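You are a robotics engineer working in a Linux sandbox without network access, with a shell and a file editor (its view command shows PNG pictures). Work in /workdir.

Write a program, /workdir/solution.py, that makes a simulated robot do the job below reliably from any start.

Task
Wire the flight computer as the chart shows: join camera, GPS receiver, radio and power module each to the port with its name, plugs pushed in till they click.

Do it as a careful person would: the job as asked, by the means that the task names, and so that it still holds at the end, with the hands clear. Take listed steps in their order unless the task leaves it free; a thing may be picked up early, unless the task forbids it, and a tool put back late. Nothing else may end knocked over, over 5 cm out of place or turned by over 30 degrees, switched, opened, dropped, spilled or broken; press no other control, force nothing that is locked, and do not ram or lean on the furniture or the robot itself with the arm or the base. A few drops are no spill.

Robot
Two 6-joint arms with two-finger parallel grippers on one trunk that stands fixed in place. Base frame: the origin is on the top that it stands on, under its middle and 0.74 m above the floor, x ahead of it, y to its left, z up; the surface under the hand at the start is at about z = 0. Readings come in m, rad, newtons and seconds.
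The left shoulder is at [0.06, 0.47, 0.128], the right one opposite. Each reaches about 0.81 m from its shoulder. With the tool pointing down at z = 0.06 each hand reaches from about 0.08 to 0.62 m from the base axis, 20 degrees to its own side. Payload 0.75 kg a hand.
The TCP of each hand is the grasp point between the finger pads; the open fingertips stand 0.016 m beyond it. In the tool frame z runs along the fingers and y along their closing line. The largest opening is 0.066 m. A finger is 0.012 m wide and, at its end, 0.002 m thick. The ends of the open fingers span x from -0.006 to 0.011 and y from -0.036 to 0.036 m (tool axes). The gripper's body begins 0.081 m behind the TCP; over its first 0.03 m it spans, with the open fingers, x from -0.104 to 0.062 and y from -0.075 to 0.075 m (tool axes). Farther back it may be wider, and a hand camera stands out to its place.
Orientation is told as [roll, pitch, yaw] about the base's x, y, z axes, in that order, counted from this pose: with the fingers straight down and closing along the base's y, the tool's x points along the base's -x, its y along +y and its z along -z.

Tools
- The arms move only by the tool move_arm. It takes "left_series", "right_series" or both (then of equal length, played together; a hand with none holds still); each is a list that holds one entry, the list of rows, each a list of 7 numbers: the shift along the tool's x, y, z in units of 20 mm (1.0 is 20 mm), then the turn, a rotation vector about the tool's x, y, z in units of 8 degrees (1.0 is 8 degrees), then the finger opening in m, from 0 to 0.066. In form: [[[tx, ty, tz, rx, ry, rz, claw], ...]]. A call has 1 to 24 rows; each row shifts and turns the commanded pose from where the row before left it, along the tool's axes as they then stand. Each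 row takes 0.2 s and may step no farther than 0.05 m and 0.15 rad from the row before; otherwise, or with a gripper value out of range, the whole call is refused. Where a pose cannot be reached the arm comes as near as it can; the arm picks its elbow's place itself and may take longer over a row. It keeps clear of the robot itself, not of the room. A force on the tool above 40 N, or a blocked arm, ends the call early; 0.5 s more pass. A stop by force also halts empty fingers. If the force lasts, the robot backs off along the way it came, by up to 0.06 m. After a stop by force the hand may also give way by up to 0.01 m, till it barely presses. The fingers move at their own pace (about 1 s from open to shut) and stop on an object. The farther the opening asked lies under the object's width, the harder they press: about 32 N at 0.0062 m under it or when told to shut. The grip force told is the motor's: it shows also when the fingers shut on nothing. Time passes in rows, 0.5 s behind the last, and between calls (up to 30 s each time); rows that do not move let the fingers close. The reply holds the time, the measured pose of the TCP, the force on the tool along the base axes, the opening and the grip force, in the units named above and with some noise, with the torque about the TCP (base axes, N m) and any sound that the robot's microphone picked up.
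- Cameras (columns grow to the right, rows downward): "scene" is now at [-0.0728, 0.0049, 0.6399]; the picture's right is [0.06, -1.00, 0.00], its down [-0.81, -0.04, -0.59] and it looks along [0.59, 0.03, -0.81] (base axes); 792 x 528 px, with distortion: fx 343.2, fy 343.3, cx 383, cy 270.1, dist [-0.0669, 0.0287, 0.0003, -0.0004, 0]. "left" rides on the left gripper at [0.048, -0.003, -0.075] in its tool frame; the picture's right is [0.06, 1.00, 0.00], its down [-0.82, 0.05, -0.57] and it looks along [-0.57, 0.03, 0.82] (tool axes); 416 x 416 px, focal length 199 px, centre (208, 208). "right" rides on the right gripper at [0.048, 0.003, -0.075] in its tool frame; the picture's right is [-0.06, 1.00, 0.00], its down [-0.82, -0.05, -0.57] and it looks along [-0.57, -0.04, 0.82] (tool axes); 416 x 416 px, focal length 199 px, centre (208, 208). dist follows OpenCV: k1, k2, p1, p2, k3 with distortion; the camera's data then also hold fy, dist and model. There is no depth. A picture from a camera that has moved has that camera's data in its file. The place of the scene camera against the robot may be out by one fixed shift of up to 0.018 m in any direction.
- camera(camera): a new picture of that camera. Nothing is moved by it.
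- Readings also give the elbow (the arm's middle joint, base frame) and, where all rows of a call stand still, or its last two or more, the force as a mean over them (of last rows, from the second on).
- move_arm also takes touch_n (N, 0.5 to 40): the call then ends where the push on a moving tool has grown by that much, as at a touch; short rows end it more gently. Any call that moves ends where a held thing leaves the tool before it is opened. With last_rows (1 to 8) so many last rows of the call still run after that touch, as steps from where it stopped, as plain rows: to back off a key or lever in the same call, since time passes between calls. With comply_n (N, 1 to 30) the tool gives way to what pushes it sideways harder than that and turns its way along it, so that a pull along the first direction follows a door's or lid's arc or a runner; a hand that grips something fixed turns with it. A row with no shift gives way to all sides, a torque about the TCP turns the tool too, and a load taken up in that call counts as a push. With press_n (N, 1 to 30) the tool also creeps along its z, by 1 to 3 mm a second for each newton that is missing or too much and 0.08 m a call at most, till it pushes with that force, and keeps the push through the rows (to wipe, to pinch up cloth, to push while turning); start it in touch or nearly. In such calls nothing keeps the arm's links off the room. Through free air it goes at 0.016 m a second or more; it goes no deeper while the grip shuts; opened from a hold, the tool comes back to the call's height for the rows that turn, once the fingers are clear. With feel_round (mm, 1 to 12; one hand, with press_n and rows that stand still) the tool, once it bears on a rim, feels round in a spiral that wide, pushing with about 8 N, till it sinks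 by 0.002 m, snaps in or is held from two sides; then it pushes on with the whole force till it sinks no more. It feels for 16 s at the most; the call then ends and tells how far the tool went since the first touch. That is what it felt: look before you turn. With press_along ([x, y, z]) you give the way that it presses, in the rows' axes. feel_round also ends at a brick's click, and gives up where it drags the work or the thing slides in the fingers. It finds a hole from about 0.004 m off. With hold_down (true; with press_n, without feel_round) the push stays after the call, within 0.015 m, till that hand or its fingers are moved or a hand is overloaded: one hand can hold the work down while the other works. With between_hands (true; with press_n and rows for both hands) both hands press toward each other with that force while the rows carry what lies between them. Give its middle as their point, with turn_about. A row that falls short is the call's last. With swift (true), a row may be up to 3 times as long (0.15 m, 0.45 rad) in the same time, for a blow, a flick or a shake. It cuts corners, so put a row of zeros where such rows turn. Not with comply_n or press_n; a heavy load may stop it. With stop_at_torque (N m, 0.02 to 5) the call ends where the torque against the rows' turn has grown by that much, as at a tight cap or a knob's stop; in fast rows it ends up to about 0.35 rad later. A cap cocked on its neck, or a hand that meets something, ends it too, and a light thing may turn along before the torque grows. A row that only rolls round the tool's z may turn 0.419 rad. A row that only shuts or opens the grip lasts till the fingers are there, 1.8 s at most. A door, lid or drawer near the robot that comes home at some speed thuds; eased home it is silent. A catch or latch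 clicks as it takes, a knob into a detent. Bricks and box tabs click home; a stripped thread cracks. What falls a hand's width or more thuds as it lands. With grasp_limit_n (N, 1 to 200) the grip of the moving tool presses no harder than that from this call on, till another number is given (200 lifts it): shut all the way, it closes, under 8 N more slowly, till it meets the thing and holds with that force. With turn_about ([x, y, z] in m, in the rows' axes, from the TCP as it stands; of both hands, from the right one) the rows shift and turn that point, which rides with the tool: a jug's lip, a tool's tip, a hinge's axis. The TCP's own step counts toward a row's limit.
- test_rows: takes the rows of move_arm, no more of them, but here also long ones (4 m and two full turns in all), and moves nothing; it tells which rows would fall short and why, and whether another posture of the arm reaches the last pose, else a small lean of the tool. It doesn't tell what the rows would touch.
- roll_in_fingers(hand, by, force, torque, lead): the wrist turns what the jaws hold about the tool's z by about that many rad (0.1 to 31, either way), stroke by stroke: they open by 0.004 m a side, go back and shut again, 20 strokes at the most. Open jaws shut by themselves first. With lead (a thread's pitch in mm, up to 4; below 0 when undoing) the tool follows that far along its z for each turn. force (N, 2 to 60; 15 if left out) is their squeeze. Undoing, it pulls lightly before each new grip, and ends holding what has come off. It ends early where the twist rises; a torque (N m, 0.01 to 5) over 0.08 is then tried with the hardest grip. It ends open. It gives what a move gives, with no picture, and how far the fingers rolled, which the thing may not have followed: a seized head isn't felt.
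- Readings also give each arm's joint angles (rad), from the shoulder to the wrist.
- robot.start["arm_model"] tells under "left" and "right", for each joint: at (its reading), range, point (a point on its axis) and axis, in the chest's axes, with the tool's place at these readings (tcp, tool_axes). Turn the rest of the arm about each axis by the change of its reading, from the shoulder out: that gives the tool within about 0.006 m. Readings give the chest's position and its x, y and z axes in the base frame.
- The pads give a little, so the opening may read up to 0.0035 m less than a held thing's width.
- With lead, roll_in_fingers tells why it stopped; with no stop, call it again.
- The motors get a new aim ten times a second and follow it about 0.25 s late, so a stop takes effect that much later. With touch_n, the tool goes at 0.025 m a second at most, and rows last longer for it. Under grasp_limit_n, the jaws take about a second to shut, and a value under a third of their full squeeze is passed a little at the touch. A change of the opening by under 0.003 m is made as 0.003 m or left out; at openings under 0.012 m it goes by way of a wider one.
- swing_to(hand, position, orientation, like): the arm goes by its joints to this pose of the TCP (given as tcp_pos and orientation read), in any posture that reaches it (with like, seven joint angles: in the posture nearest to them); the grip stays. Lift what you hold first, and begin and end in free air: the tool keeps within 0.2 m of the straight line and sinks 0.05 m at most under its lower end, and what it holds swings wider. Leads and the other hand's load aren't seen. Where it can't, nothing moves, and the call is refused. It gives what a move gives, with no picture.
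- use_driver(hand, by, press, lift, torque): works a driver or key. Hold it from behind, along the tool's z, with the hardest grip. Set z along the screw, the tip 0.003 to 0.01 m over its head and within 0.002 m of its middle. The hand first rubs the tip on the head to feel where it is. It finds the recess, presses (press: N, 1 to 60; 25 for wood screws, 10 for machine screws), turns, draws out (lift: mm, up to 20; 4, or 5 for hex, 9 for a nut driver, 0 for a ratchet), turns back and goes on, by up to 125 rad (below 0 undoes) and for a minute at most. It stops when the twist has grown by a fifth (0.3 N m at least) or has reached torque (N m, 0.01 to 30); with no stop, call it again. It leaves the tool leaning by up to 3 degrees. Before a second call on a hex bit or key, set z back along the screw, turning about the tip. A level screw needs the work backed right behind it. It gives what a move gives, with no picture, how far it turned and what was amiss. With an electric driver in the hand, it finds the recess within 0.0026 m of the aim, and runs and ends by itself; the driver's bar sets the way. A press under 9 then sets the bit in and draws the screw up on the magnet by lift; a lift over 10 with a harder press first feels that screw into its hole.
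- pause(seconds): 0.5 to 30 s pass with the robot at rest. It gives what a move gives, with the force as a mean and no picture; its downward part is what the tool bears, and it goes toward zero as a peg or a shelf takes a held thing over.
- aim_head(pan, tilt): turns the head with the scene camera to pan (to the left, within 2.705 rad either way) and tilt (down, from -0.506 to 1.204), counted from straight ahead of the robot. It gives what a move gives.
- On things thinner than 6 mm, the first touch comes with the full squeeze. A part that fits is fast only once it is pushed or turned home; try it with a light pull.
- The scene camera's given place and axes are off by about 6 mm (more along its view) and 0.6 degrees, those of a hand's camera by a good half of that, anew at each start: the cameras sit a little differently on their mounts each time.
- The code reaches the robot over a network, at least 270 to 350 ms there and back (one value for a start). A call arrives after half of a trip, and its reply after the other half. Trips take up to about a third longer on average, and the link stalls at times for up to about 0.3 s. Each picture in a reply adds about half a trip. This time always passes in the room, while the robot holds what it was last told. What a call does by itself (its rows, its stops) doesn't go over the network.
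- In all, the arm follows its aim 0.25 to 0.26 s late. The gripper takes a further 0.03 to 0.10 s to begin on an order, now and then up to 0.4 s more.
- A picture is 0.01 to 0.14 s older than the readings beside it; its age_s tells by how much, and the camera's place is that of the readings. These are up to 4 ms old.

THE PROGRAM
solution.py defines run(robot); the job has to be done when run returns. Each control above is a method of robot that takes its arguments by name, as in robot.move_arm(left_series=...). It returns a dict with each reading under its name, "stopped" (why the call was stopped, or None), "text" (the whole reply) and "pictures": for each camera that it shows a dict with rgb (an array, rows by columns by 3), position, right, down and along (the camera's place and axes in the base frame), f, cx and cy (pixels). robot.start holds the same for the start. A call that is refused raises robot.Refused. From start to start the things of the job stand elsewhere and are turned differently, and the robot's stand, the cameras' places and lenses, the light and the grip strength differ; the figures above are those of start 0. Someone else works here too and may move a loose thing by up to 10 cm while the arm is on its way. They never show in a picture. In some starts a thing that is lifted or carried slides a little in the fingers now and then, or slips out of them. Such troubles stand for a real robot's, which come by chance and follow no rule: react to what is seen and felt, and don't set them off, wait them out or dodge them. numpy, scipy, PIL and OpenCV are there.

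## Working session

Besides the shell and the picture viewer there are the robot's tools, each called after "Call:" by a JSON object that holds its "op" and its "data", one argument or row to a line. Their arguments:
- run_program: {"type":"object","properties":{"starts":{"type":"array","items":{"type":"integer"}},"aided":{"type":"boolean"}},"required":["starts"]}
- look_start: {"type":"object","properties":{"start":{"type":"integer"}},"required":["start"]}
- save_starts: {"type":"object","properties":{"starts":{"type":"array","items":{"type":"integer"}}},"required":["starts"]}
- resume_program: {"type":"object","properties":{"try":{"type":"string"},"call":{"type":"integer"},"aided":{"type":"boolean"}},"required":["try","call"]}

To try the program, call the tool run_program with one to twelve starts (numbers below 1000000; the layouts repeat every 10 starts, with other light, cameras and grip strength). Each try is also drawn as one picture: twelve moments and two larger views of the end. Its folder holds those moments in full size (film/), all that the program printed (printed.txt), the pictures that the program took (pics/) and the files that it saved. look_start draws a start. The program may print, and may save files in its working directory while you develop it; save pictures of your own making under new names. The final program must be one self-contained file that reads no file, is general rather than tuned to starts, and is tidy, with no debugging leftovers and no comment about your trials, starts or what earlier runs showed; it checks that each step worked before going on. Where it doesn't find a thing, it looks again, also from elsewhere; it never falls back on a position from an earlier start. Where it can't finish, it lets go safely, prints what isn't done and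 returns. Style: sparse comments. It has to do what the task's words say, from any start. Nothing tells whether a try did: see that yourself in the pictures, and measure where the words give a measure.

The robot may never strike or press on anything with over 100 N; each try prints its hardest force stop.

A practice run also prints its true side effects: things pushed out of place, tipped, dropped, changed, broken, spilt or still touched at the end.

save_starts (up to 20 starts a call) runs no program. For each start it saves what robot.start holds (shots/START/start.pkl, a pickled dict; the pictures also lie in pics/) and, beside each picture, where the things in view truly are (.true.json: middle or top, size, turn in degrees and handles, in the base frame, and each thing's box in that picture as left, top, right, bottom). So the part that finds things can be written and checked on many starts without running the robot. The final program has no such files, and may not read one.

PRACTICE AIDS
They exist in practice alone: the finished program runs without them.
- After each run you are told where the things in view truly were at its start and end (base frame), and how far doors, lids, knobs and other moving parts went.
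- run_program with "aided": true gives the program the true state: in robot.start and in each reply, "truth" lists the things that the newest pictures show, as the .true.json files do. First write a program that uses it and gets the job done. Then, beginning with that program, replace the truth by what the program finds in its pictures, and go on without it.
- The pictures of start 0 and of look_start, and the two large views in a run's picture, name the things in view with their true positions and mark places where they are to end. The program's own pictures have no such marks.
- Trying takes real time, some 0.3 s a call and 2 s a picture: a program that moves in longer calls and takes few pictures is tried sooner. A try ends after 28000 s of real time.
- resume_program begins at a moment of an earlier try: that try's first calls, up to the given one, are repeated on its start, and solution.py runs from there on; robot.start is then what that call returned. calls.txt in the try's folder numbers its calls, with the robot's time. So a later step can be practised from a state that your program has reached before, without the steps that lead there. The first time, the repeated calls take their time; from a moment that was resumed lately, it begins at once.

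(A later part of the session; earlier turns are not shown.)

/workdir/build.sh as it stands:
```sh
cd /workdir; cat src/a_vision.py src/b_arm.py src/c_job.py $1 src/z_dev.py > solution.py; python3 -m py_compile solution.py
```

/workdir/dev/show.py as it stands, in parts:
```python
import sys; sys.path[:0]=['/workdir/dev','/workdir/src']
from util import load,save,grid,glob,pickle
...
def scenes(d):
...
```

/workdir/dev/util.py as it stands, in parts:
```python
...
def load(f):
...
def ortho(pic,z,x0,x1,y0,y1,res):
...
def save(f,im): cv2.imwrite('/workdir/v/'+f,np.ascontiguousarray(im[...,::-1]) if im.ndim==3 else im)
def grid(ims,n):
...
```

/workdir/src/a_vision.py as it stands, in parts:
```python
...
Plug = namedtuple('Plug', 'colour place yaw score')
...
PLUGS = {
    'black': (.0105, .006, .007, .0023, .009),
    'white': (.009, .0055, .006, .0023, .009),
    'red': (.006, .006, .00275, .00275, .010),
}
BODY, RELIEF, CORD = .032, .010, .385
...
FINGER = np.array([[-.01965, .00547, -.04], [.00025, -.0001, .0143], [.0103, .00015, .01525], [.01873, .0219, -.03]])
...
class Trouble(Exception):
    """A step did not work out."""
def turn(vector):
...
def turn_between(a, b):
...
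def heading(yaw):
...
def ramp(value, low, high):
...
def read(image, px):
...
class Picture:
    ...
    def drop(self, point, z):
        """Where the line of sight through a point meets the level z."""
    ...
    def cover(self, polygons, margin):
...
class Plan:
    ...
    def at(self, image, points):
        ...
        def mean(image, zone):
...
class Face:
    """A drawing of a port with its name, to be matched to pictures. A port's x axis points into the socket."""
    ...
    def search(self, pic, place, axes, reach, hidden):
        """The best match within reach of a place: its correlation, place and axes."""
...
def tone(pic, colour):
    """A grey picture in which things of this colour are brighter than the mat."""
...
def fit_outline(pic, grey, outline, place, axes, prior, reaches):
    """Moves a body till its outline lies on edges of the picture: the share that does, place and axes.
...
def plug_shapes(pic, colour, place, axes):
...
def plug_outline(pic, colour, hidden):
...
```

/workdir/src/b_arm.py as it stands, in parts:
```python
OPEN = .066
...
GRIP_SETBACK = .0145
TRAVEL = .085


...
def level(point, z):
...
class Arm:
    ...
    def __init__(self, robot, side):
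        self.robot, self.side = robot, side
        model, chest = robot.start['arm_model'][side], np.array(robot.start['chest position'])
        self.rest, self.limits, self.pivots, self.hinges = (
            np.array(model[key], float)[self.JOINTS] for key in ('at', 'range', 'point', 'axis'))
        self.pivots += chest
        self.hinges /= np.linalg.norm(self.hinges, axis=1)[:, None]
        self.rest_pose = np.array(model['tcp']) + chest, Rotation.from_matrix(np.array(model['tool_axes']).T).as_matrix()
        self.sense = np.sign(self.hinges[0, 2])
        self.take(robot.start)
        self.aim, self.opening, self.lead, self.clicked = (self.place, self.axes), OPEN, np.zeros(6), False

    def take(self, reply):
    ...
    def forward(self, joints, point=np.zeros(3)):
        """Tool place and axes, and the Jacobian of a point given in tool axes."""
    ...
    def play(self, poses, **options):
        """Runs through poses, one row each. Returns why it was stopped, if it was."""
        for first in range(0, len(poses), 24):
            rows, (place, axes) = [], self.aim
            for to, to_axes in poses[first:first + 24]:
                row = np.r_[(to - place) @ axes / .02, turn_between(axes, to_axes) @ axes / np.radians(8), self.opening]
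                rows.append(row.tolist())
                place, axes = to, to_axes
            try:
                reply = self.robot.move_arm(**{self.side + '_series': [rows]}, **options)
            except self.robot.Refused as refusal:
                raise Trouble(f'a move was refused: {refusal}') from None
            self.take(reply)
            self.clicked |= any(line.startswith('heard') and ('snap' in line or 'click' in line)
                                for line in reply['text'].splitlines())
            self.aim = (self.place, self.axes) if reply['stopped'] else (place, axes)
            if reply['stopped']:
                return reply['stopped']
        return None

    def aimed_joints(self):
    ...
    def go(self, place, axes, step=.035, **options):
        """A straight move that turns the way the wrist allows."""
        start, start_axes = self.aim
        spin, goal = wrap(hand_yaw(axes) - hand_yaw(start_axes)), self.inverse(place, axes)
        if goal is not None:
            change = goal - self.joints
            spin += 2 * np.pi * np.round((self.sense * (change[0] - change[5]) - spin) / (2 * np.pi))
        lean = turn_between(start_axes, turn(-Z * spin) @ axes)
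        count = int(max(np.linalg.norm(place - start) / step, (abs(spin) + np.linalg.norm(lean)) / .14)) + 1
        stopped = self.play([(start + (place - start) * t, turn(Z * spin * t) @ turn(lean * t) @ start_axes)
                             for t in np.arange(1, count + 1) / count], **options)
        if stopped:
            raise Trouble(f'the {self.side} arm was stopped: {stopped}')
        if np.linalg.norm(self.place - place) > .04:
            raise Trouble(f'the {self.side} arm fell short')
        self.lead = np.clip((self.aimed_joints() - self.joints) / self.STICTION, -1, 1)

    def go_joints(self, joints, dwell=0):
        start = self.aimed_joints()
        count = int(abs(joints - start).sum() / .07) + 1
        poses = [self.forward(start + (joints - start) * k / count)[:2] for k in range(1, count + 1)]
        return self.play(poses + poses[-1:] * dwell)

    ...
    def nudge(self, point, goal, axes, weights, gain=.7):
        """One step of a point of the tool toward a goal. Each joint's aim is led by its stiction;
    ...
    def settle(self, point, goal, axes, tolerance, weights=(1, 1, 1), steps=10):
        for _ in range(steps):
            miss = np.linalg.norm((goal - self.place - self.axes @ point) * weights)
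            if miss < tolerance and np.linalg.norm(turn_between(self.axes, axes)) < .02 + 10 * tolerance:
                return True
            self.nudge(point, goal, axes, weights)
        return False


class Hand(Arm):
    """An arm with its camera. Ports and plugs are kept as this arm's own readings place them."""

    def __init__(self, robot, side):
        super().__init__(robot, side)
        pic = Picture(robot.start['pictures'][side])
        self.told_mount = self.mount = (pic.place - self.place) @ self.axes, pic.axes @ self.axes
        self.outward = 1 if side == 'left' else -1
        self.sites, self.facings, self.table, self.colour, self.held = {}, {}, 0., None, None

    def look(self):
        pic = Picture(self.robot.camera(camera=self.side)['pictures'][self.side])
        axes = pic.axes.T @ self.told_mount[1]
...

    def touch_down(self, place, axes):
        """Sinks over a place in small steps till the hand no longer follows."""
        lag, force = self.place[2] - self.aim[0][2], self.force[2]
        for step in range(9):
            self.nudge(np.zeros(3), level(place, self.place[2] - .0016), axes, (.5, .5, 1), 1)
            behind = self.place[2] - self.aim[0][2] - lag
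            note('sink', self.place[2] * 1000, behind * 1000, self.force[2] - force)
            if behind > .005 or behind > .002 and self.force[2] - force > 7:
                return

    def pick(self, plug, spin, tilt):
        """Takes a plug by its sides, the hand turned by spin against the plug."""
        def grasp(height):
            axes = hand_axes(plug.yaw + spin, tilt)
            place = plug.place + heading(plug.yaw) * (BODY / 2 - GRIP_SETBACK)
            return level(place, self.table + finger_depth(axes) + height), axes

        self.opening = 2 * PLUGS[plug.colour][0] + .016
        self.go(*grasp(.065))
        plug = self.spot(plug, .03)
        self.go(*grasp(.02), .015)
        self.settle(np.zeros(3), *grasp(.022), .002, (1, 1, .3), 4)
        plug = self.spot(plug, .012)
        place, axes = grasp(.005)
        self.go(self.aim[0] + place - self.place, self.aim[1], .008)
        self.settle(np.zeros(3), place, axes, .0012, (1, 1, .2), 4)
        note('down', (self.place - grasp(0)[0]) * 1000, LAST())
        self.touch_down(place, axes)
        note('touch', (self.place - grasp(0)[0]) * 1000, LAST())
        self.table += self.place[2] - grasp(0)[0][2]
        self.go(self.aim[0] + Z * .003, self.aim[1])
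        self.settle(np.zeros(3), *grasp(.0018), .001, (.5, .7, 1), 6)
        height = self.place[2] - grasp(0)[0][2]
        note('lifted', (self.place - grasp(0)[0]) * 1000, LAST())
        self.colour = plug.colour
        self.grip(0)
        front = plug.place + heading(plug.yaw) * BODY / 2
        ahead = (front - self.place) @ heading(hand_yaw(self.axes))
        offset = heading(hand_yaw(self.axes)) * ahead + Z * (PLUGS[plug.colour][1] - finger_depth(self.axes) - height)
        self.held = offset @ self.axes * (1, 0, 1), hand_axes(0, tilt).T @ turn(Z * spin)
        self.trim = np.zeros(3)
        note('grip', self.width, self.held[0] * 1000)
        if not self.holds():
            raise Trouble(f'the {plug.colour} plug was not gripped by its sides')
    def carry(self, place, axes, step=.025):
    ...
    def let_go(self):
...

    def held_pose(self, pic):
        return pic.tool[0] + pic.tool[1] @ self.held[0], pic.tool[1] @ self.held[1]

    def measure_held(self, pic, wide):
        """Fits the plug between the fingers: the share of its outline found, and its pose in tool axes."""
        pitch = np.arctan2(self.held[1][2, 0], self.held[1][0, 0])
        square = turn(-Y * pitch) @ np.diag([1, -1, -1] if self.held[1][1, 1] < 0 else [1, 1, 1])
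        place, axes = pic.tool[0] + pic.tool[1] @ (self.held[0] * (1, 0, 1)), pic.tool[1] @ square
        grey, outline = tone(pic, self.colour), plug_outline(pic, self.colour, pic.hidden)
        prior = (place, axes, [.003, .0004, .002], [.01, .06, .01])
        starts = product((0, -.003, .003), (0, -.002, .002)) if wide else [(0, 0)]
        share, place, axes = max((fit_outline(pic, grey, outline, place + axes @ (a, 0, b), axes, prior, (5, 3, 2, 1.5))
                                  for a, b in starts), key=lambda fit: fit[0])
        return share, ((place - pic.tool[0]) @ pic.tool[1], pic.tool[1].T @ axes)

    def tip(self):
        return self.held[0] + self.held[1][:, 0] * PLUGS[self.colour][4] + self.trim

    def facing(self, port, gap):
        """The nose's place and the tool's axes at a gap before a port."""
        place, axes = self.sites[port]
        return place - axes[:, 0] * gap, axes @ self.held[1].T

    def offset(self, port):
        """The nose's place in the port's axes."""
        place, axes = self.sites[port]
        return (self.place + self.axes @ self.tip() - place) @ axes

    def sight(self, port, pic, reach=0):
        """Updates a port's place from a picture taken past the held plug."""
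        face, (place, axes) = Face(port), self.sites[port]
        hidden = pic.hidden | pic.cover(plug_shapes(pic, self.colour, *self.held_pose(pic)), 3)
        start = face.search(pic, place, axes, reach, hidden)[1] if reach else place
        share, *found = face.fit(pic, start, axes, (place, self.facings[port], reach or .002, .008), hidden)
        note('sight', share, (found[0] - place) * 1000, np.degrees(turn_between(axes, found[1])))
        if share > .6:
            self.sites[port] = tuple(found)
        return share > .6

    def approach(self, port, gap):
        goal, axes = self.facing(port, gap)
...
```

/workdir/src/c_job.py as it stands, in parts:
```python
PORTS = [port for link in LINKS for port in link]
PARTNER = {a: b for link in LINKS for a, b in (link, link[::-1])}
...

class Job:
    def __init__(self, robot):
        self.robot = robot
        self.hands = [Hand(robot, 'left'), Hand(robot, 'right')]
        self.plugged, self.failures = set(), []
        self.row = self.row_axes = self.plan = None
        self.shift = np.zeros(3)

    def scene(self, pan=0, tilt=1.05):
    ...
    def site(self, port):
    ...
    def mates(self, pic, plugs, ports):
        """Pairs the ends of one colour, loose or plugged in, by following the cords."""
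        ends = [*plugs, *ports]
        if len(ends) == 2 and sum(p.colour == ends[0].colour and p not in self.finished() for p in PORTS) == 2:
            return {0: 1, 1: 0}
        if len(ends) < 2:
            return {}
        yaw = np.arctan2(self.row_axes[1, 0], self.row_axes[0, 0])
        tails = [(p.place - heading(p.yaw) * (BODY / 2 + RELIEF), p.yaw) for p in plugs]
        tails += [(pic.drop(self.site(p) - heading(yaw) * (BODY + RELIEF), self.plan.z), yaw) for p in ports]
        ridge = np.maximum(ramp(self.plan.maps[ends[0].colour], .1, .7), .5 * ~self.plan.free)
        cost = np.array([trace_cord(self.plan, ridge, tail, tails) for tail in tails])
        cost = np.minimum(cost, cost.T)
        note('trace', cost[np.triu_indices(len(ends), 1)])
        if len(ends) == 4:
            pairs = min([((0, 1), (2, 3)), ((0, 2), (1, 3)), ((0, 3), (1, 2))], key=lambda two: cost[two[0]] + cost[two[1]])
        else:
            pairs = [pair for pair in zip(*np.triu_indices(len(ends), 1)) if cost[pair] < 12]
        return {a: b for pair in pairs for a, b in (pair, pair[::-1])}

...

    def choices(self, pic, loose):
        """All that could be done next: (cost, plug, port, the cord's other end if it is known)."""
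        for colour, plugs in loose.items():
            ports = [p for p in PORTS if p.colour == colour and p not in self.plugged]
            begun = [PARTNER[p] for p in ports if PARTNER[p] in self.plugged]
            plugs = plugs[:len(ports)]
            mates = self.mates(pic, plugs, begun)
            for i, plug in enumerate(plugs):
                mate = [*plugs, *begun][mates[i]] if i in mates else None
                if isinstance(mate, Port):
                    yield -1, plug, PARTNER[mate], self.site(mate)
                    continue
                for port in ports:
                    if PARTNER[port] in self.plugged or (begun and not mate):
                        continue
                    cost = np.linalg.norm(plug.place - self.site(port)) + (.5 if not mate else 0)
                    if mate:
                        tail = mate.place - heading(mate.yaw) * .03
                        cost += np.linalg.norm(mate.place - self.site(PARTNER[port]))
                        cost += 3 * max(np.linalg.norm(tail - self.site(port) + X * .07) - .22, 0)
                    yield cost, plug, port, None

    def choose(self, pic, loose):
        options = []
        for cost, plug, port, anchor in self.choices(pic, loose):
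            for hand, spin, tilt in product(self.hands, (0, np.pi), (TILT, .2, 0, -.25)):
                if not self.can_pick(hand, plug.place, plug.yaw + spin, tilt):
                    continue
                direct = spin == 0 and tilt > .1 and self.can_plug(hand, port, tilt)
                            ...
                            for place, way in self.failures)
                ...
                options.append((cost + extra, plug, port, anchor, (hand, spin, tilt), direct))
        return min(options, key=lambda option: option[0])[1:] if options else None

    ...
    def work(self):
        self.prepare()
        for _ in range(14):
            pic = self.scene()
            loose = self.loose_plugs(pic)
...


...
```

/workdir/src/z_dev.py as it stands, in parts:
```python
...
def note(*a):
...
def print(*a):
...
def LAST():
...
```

```bash
cd /workdir && cp src/b_arm.py dev/b_arm_old.py && python3 - <<'E'
s=open('src/b_arm.py').read()
s=s.replace("TRAVEL = .085","TRAVEL = .085\nCARRY = .075")
s=s.replace("        self.aim, self.opening, self.lead, self.clicked = (self.place, self.axes), OPEN, np.zeros(6), False\n",
"        self.aim, self.opening, self.lead, self.heard = (self.place, self.axes), OPEN, np.zeros(6), ''\n")
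s=s.replace('''            self.clicked |= any(line.startswith('heard') and ('snap' in line or 'click' in line)
                                for line in reply['text'].splitlines())
''','''            self.heard += ' '.join(line for line in reply['text'].splitlines() if line.startswith('heard'))
''')
s=s.replace('''        start, start_axes = self.aim
        spin, goal''','''        if np.linalg.norm(self.aim[0] - self.place) > .03 and np.linalg.norm(self.force) < 8:
            self.aim = self.place, self.axes
        start, start_axes = self.aim
        spin, goal''')
s=s.replace('''    def go_joints(self, joints, dwell=0):''','''    def go_joints(self, joints):''').replace("return self.play(poses + poses[-1:] * dwell)","return self.play(poses)")
s=s.replace('''            self.nudge(point, goal, axes, weights)
        return False
''','''            self.nudge(point, goal, axes, weights)
        return False

    def feel(self, point, start, way, axes):
        """Creeps along a line till the hand no longer follows. Returns the joints' aim that just touches."""
        force, depths, aims = self.force @ way, [], []
        for _ in range(14):
            depths.append((self.place + self.axes @ point - start) @ way)
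            aims.append(self.aimed_joints())
            gained = depths[-1] - np.array(depths[::-1] + [-1] * 3)
            note('feel', depths[-1] * 1000, force - self.force @ way)
            if gained[3] < .0008 or gained[1] < .0005 and force - self.force @ way > 9:
                return aims[-np.argmax(gained > .0008)]
            self.nudge(point, start + way * (depths[-1] + .0016), axes, .5 + .5 * abs(way), 1)
        raise Trouble(f'the {self.side} hand felt nothing where it should')
''')
a=s.index("    def touch_down(self");b=s.index("    def pick(self")
s=s[:a]+s[b:]
a=s.index("        place, axes = grasp(.005)\n");b=s.index("        self.colour = plug.colour\n")
s=s[:a]+'''        place, axes = grasp(.005)
        self.go(self.aim[0] + place - self.place, self.aim[1], .008)
        self.settle(np.zeros(3), place, axes, .0012, (1, 1, .2), 4)
        touching = self.feel(np.zeros(3), place, -Z, axes)
        note('touch', (self.place - grasp(0)[0]) * 1000, LAST())
        self.table += self.place[2] - grasp(0)[0][2]
        self.go_joints(touching)
        self.settle(np.zeros(3), *grasp(.0018), .001, (.5, .7, 1), 8)
        height = self.place[2] - grasp(0)[0][2]
        note('lifted', (self.place - grasp(0)[0]) * 1000, LAST())
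'''+s[b:]
a=s.index("    def held_pose(self")
s=s[:a]+'''    def held_pose(self, pic):
        return pic.tool[0] + pic.tool[1] @ self.held[0], pic.tool[1] @ self.held[1]

    def measure_held(self, pic, thorough):
        """Finds how the plug sits between the fingers."""
        square = turn(-Y * np.arctan2(self.held[1][2, 0], self.held[1][0, 0])) @ np.diag([1, -1, -1] if self.held[1][1, 1] < 0 else [1, 1, 1])
        place, axes = pic.tool[0] + pic.tool[1] @ (self.held[0] * (1, 0, 1)), pic.tool[1] @ square
        grey, outline = tone(pic, self.colour), plug_outline(pic, self.colour, pic.hidden)

        def fit(ahead, up, pitch):
            start = place + axes @ (ahead, 0, up), axes @ turn(Y * pitch)
            prior = (place, axes) if abs(ahead) < .004 and not pitch else start
            return fit_outline(pic, grey, outline, *start, (*prior, [.003, .0004, .002], [.01, .06, .01]), (5, 3, 2, 1.5))

        fits = []
        for starts in ([(0, 0, 0)], product((0, -.003, .003), (-.002, .002), [0]),
                       product((0, -.004, .004, -.008, .008), (0, -.003, .003), (0, -.2, .2))):
            fits += [fit(*start) for start in starts]
            share, found, found_axes = max(fits, key=lambda found: found[0])
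            if share > .75 and (len(fits) > 1 or not thorough):
                break
        note('held', share, len(fits), (found - place) @ axes * 1000, np.degrees(turn_between(axes, found_axes) @ axes))
        if share < .5:
            raise Trouble(f'the {self.colour} plug cannot be made out in the fingers')
        self.held = (found - pic.tool[0]) @ pic.tool[1], pic.tool[1].T @ found_axes

    def tip(self):
        return self.held[0] + self.held[1][:, 0] * PLUGS[self.colour][4] + self.trim

    def facing(self, port, gap, up=0):
        """The nose's place and the tool's axes at a gap before a port."""
        place, axes = self.sites[port]
        return place + axes @ (-gap, 0, up), axes @ self.held[1].T

    def offset(self, port):
        """The nose's place in the port's axes."""
        place, axes = self.sites[port]
        return (self.place + self.axes @ self.tip() - place) @ axes

    def watch(self, port, reach=0):
        """Updates the held plug and the port from a picture; tells whether the port was seen."""
        pic, face, (place, axes) = self.look(), Face(port), self.sites[port]
        self.measure_held(pic, reach > 0)
        hidden = pic.hidden | pic.cover(plug_shapes(pic, self.colour, *self.held_pose(pic)), 3)
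        start = face.search(pic, place, axes, reach, hidden)[1] if reach else place
        share, *found = face.fit(pic, start, axes, (place, self.facings[port], reach or .002, .008), hidden)
        note('sight', share, (found[0] - place) * 1000, np.degrees(turn_between(axes, found[1])))
        if share > .6:
            self.sites[port] = tuple(found)
        note('at', self.offset(port) * 1000)
        return share > .6

    def approach(self, port, gap, up=0):
        goal, axes = self.facing(port, gap, up)
        self.carry(self.aim[0] + goal - axes @ self.tip() - self.place, axes @ self.axes.T @ self.aim[1], .008)

    def hover(self, port, gap, up, tolerance):
        self.settle(self.tip(), *self.facing(port, gap, up), tolerance, (.5, 1, 1), 6)

    def line_up(self, port):
        """Sights the port, then touches the face under it: that tells how deep the camera misjudges the gap."""
        for gap in .045, .035, .06:
            goal, axes = self.facing(port, gap, .004)
            self.carry(goal - axes @ self.tip(), axes, .012)
            if self.watch(port, .012):
                break
        else:
            raise Trouble(f'the {port.name} port of the {port.device} cannot be seen')
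        front = ((FINGER @ self.held[1])[:2, 0] - self.held[0] @ self.held[1][:, 0]).max()
        note('front', front * 1000, np.degrees(np.arcsin(self.held[1][2, 0])))
        if front > -.002 or not .08 < self.held[1][2, 0] < .62:
            raise Trouble(f'the {self.colour} plug has slid too far in the fingers')
        self.approach(port, .016, -.004)
        self.hover(port, .011, -.006, .0015)
        self.watch(port)
        self.hover(port, .006, -.006, .001)
        goal, axes = self.facing(port, .006, -.006)
        way = self.sites[port][1][:, 0]
        touching = self.feel(self.tip(), goal, way, axes)
        self.watch(port)
        ray = self.tip() - self.mount[0]
        self.trim = self.trim - ray * self.offset(port)[0] / (self.axes @ ray @ way)
        note('trim', self.trim * 1000, LAST())
        self.go_joints(touching)
        self.approach(port, .004, -.004)

    def bear(self, port, base, force, sway=0., rock=0., turns=1):
        """Pushes along a port's axis, circling and rocking a little, by leading each soft joint as far as that needs."""
        axes, jacobian = self.sites[port][1], self.forward(self.joints, self.tip())[2]
        angles = np.arange(8 * turns) * np.pi / 4
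        wobble = [(np.cos(angle), np.sin(angle)) for angle in angles] + [(0, 0)]
        return self.play([self.forward(base + axes @ (force, sway * c, sway * s) @ jacobian[:3] / self.STIFFNESS
                                       + np.linalg.solve(jacobian, np.r_[0, 0, 0, axes @ (0, .3 * rock * c, rock * s)]))[:2]
                          for c, s in wobble])

    def push(self, port):
        """Sets the nose into the socket's mouth and pushes it home; tells whether it clicked."""
        self.hover(port, .004, 0, .001)
        self.watch(port)
        self.hover(port, .002, 0, .0006)
        self.nudge(self.tip(), *self.facing(port, -.0005), (1, 1, 1), 1)
        base, heard = self.aimed_joints(), len(self.heard)
        glide = np.linalg.inv(self.forward(self.joints, self.tip())[2])[:, :3] @ self.sites[port][1]
        stopped = self.bear(port, base, 5, sway=4, turns=2)
        self.watch(port)
        for force in range(8, 33, 3):
            clicked = 'snap' in self.heard[heard:]
            note('push', force - 3, self.offset(port) * 1000, LAST())
            if clicked or stopped or self.offset(port)[0] < (.0006 if force < 15 else .002) or np.linalg.norm(self.force) > 31:
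                break
            stopped = self.bear(port, base + glide @ self.offset(port), force, sway=1.5, rock=.022)
        if not stopped:
            self.bear(port, base + glide @ self.offset(port), 1, turns=0)
        return 'snap' in self.heard[heard:]

    def insert(self, port):
        place, axes = self.sites[port]
        self.carry(level(self.aim[0] - axes[:, 0] * max((self.place - place) @ axes[:, 0] + .06, 0), CARRY), self.aim[1], .02)
        goal, tool = self.facing(port, .045)
        self.carry(level(goal - tool @ self.tip(), CARRY), tool)
        for attempt in range(6):
            if attempt % 2 == 0:
                self.line_up(port)
            if self.push(port):
                self.watch(port)
                self.let_go()
                self.go(level(self.aim[0] - axes[:, 0] * .015, TRAVEL + .01), self.aim[1], .015)
                return
            self.approach(port, .008)
        raise Trouble(f'the {self.colour} plug did not click into the {port.name} port of the {port.device}')
'''
s=s.replace("self.sites, self.facings, self.table, self.colour, self.held = {}, {}, 0., None, None","self.sites, self.facings, self.table = {}, {}, 0.\n        self.colour = self.held = self.trim = None")
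s=s.replace("self.opening = 2 * PLUGS[plug.colour][0] + .016\n","self.opening = 2 * PLUGS[plug.colour][0] + .018\n")
s=s.replace("        place, axes = grasp(.005)\n","        place, axes = grasp(.005)\n        self.opening -= .006\n")
open('src/b_arm.py','w').write(s)

s=open('src/c_job.py').read()
s=s.replace('''class Job:''','''def cord_line(a, a_yaw, b, b_yaw):
    """About how a cord will lie between the tails of two plugs."""
    t = np.linspace(0, 1, 60)[:, None]
    for bulge in np.arange(.02, .32, .01):
        line = ((1 - t) ** 2 * ((1 + 2 * t) * a - 3 * t * bulge * heading(a_yaw))
                + t ** 2 * ((3 - 2 * t) * b - 3 * (1 - t) * bulge * heading(b_yaw)))[:, :2]
        if np.linalg.norm(np.diff(line, axis=0), axis=1).sum() > CORD:
            break
    return line


def tail_of(plug):
    return plug.place - heading(plug.yaw) * (BODY / 2 + RELIEF)


class Job:''')
a=s.index("    def choices(self");b=s.index("    def choose(self")
s=s[:a]+'''    def seated(self, port):
        """A plug as it sits in a port."""
        yaw = np.arctan2(self.row_axes[1, 0], self.row_axes[0, 0])
        return Plug(port.colour, self.site(port) - heading(yaw) * BODY / 2, yaw, 1)

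    def buried(self, ends, plugs):
        """How much of other loose plugs a cord between two ends would cover."""
        line = cord_line(tail_of(ends[0]), ends[0].yaw, tail_of(ends[1]), ends[1].yaw)
        spines = [plug.place[:2] + np.outer((-.016, 0, .016), heading(plug.yaw)[:2]) for plug in plugs]
        return sum(ramp(np.linalg.norm(line[:, None] - spine, axis=2).min(), .035, .012) for spine in spines)

    def crowded(self, plug):
        """The share of the fingers' places beside a plug that something lies on."""
        half = PLUGS[plug.colour][0]
        spots = np.array(list(product(np.linspace(-.008, .012, 6), np.outer((1, -1), half + np.array([.006, .008, .01])).ravel(), [0])))
        return self.plan.at(np.max(list(self.plan.maps.values()), 0), plug.place + spots @ turn(Z * plug.yaw).T).mean()

    def choices(self, pic, loose):
        """All that could be done next: (cost, plug, port, the cord's plugged end if there is one)."""
        ports = {colour: [p for p in PORTS if p.colour == colour and p not in self.plugged] for colour in loose}
        loose = {colour: plugs[:len(ports[colour])] for colour, plugs in loose.items()}
        for colour, plugs in loose.items():
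            begun = [PARTNER[p] for p in ports[colour] if PARTNER[p] in self.plugged]
            mates = self.mates(pic, plugs, begun)
            for (i, plug), port in product(enumerate(plugs), ports[colour]):
                mate = [*plugs, *begun][mates[i]] if i in mates else None
                others = [p for group in loose.values() for p in group if p is not plug and p is not mate]
                cost = 2 * self.crowded(plug)
                if isinstance(mate, Port):
                    if PARTNER[mate] == port:
                        yield cost + self.buried((self.seated(port), self.seated(mate)), others) - .2, plug, port, self.site(mate)
                elif PARTNER[port] not in self.plugged and mate:
                    trips = [np.linalg.norm(p.place - self.site(q) + X * .05) ** 2
                             for p, q in ((plug, port), (mate, PARTNER[port]), (mate, port), (plug, PARTNER[port]))]
                    cost += 2 * sum(trips[:2]) + 1.5 * (sum(trips[:2]) > sum(trips[2:]))
                    cost += 3 * max(np.linalg.norm(tail_of(mate) - self.site(port) + X * .07) - .22, 0)
                    yield cost + self.buried((self.seated(port), mate), others), plug, port, None
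                elif PARTNER[port] not in self.plugged and not begun:
                    yield cost + 2 + np.linalg.norm(plug.place - self.site(port)), plug, port, None

'''+s[b:]
s=s.replace('''        tails = [(p.place - heading(p.yaw) * (BODY / 2 + RELIEF), p.yaw) for p in plugs]
        tails += [(pic.drop(self.site(p) - heading(yaw) * (BODY + RELIEF), self.plan.z), yaw) for p in ports]
''','''        tails = [(pic.drop(tail_of(p), self.plan.z), p.yaw) for p in [*plugs, *map(self.seated, ports)]]
''').replace("        yaw = np.arctan2(self.row_axes[1, 0], self.row_axes[0, 0])\n        tails =","        tails =")
s=s.replace("        return min(options, key=lambda option: option[0])[1:] if options else None","        note('costs', ' '.join('%s%.0f>%s.%s:%.2f' % (o[1].colour[0], o[1].place[1] * 1000, o[2].device[:3], o[2].name[:3], o[0]) for o in sorted(options, key=lambda o: o[0])[:1]))\n        return min(options, key=lambda option: option[0])[1:] if options else None")
s=s.replace("for _ in range(14):","for _ in range(16):")
open('src/c_job.py','w').write(s)
E
cat > dev/sum.py <<'E'
import sys,re,glob
for d in sorted(glob.glob('/workdir/runs/%s_start*'%sys.argv[1])):
    print('==',d.split('/')[-1])
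    line=''
    for l in open(d+'/trace.txt'):
        w=l.split()
        if len(w)<2: continue
        k=w[1]
        if k=='costs': c=w[2].split(':')[-1] if len(w)>2 else ''
        if k=='connect':
            if line: print(line)
            m=re.match(r"(\d+) connect (\w+) \[(\S+) (\S+) \S+\] (\S+) \('(\w+).*', '(\w+)'\) (\w+) (\S+) (\S+) (\w+)",l)
            g=m.groups();line='%s %s(%.0f,%.0f,%s)>%s.%s %s%s%s%s c%s'%(g[0],g[1][:3],float(g[2]),float(g[3]),g[4],g[5][:4],g[6][:3],g[7][0],'' if g[8]=='0' else ' spin','' if g[9]=='0.35' else ' t'+g[9],'' if g[10]=='True' else ' RELAY',c)
        elif k=='trim': line+=' tr%.1f'%float(w[4].strip(']'))
        elif k=='push': line=re.sub(r' P\d+$','',line) if w[2]!='5' else line; line+=' P'+w[2]
        elif k=='TEXT':
            if 'snap' in l: line+=' SNAP@'+w[0]
            if 'pop' in l: line+=' POP@'+w[0]
            if 'thud' in l: line+=' THUD@'+w[0]
            if 'stopped in' in l: line+=' STOP@%s(%s)'%(w[0],l.split('hand):')[-1][:28])
        elif k=='PRINT': line+=' !%s %s'%(w[0],' '.join(w[2:])[:60])
        elif k in('CRASH','END'): line+='\n'+l.strip()
    print(re.sub(r' P\d+ (SNAP@\d+)( P\d+)',r'\2 \1',line) if 0 else line)
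E
cat > dev/tops.py <<'E'
import sys; sys.path[:0]=['/workdir/dev','/workdir/src']
from show import *
from util import ortho
ims=[];res=float(sys.argv[3]) if len(sys.argv)>3 else .002
for spec in sys.argv[2].split(','):
    r,_,ns=spec.partition(':');d=glob.glob('/workdir/runs/'+r)[0];S=scenes(d);keys=list(S)
    sel=keys[1:] if not ns else [keys[-1] if n=='e' else min(keys,key=lambda k:abs(k-int(n))) for n in ns.split('+')]
    for n in sel:
        im=ortho(load(S[n]),.007,0.0,.48,-.45,.45,res);cv2.putText(im,'%s %d'%(r.split('start')[-1],n),(5,im.shape[0]-8),0,.55,(255,255,0),2);ims.append(im)
save('a.png',grid(ims,int(sys.argv[1])))
E
sh build.sh
```

```text
(no output)
```

Call:
{"op": "run_program", "data": {
  "starts": [0]
}}

```text
start 0: the program ran to its end; ended at 605 s after 446 calls; force stops 0; side effects: none; picture: runs/020_start0/film.png
truly, at the start (base frame, m): black lead middle [0.191, 0.035, 0.003]; black plug middle [0.315, 0.079, 0.006], turned -101.0 degrees; black plug middle [0.291, -0.049, 0.006], turned -101.0 degrees; white lead middle [0.156, 0.192, 0.003]; white plug middle [0.286, 0.189, 0.006], turned -121.0 degrees; white plug middle [0.218, 0.078, 0.006], turned -121.0 degrees; white lead middle [0.148, -0.039, 0.004]; white plug middle [0.267, 0.017, 0.006], turned -95.0 degrees; white plug middle [0.255, -0.113, 0.006], turned -95.0 degrees; red lead middle [0.132, -0.22, 0.003]; red plug middle [0.249, -0.161, 0.006], turned -93.0 degrees; red plug middle [0.243, -0.291, 0.006], turned -93.0 degrees; wiring chart middle [0.587, -0.077, 0.133], turned -88.0 degrees; parts bin middle [0.47, 0.36, 0.03], turned -90.0 degrees; parts bin middle [0.47, -0.46, 0.03], turned -90.0 degrees
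truly, at the end (base frame, m): black lead middle [0.217, 0.032, 0.009]; black plug middle [0.315, 0.079, 0.006], turned -101.0 degrees; black plug middle [0.343, -0.028, 0.031], turned -90.0 degrees; white lead middle [0.231, 0.066, 0.015]; white plug middle [0.343, 0.12, 0.03], turned -90.0 degrees; white plug middle [0.343, 0.016, 0.029], turned -90.0 degrees; white lead middle [0.231, -0.168, 0.013]; white plug middle [0.343, -0.116, 0.03], turned -91.0 degrees; white plug middle [0.343, -0.22, 0.029], turned -90.0 degrees; red lead middle [0.246, -0.202, 0.015]; red plug middle [0.343, -0.073, 0.029], turned -87.0 degrees; red plug middle [0.344, -0.33, 0.03], turned -91.0 degrees; parts bin middle [0.47, -0.46, 0.03], turned -90.0 degrees; parts bin middle [0.47, 0.36, 0.03], turned -90.0 degrees; parts bin middle [0.47, 0.51, 0.03], turned -90.0 degrees; parts bin middle [0.47, -0.61, 0.03], turned -90.0 degrees
Not done: the CAMERA port of the camera.
```

```bash
cd /workdir && python3 dev/sum.py 020 | cut -c1-400; python3 dev/tops.py 3 020_start0
```

```text
== 020_start0
18 whi(267,18,-6)>comp.RAD r c0.21 tr3.1 P11 SNAP@68 P14
75 whi(288,192,-24)>GPS.GPS l c0.30 tr0.8 P11 SNAP@132 P14
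139 whi(218,76,-18)>comp.GPS l c0.29 tr1.3 P11 SNAP@193 P14
200 red(240,-288,-6)>powe.POW r c0.43 tr2.8 P14 SNAP@254 P17
261 whi(260,-116,24)>radi.RAD r c0.43 tr3.5 P11 SNAP@316 P14
323 red(252,-160,18)>comp.POW r c0.71 tr2.6 P14 SNAP@380 P17
387 bla(292,-47,-12)>comp.CAM r c2.49 tr-0.5 P11 SNAP@439 P14 !446 Not done: the CAMERA port of the camera.
446 END 603 cpu 22
```

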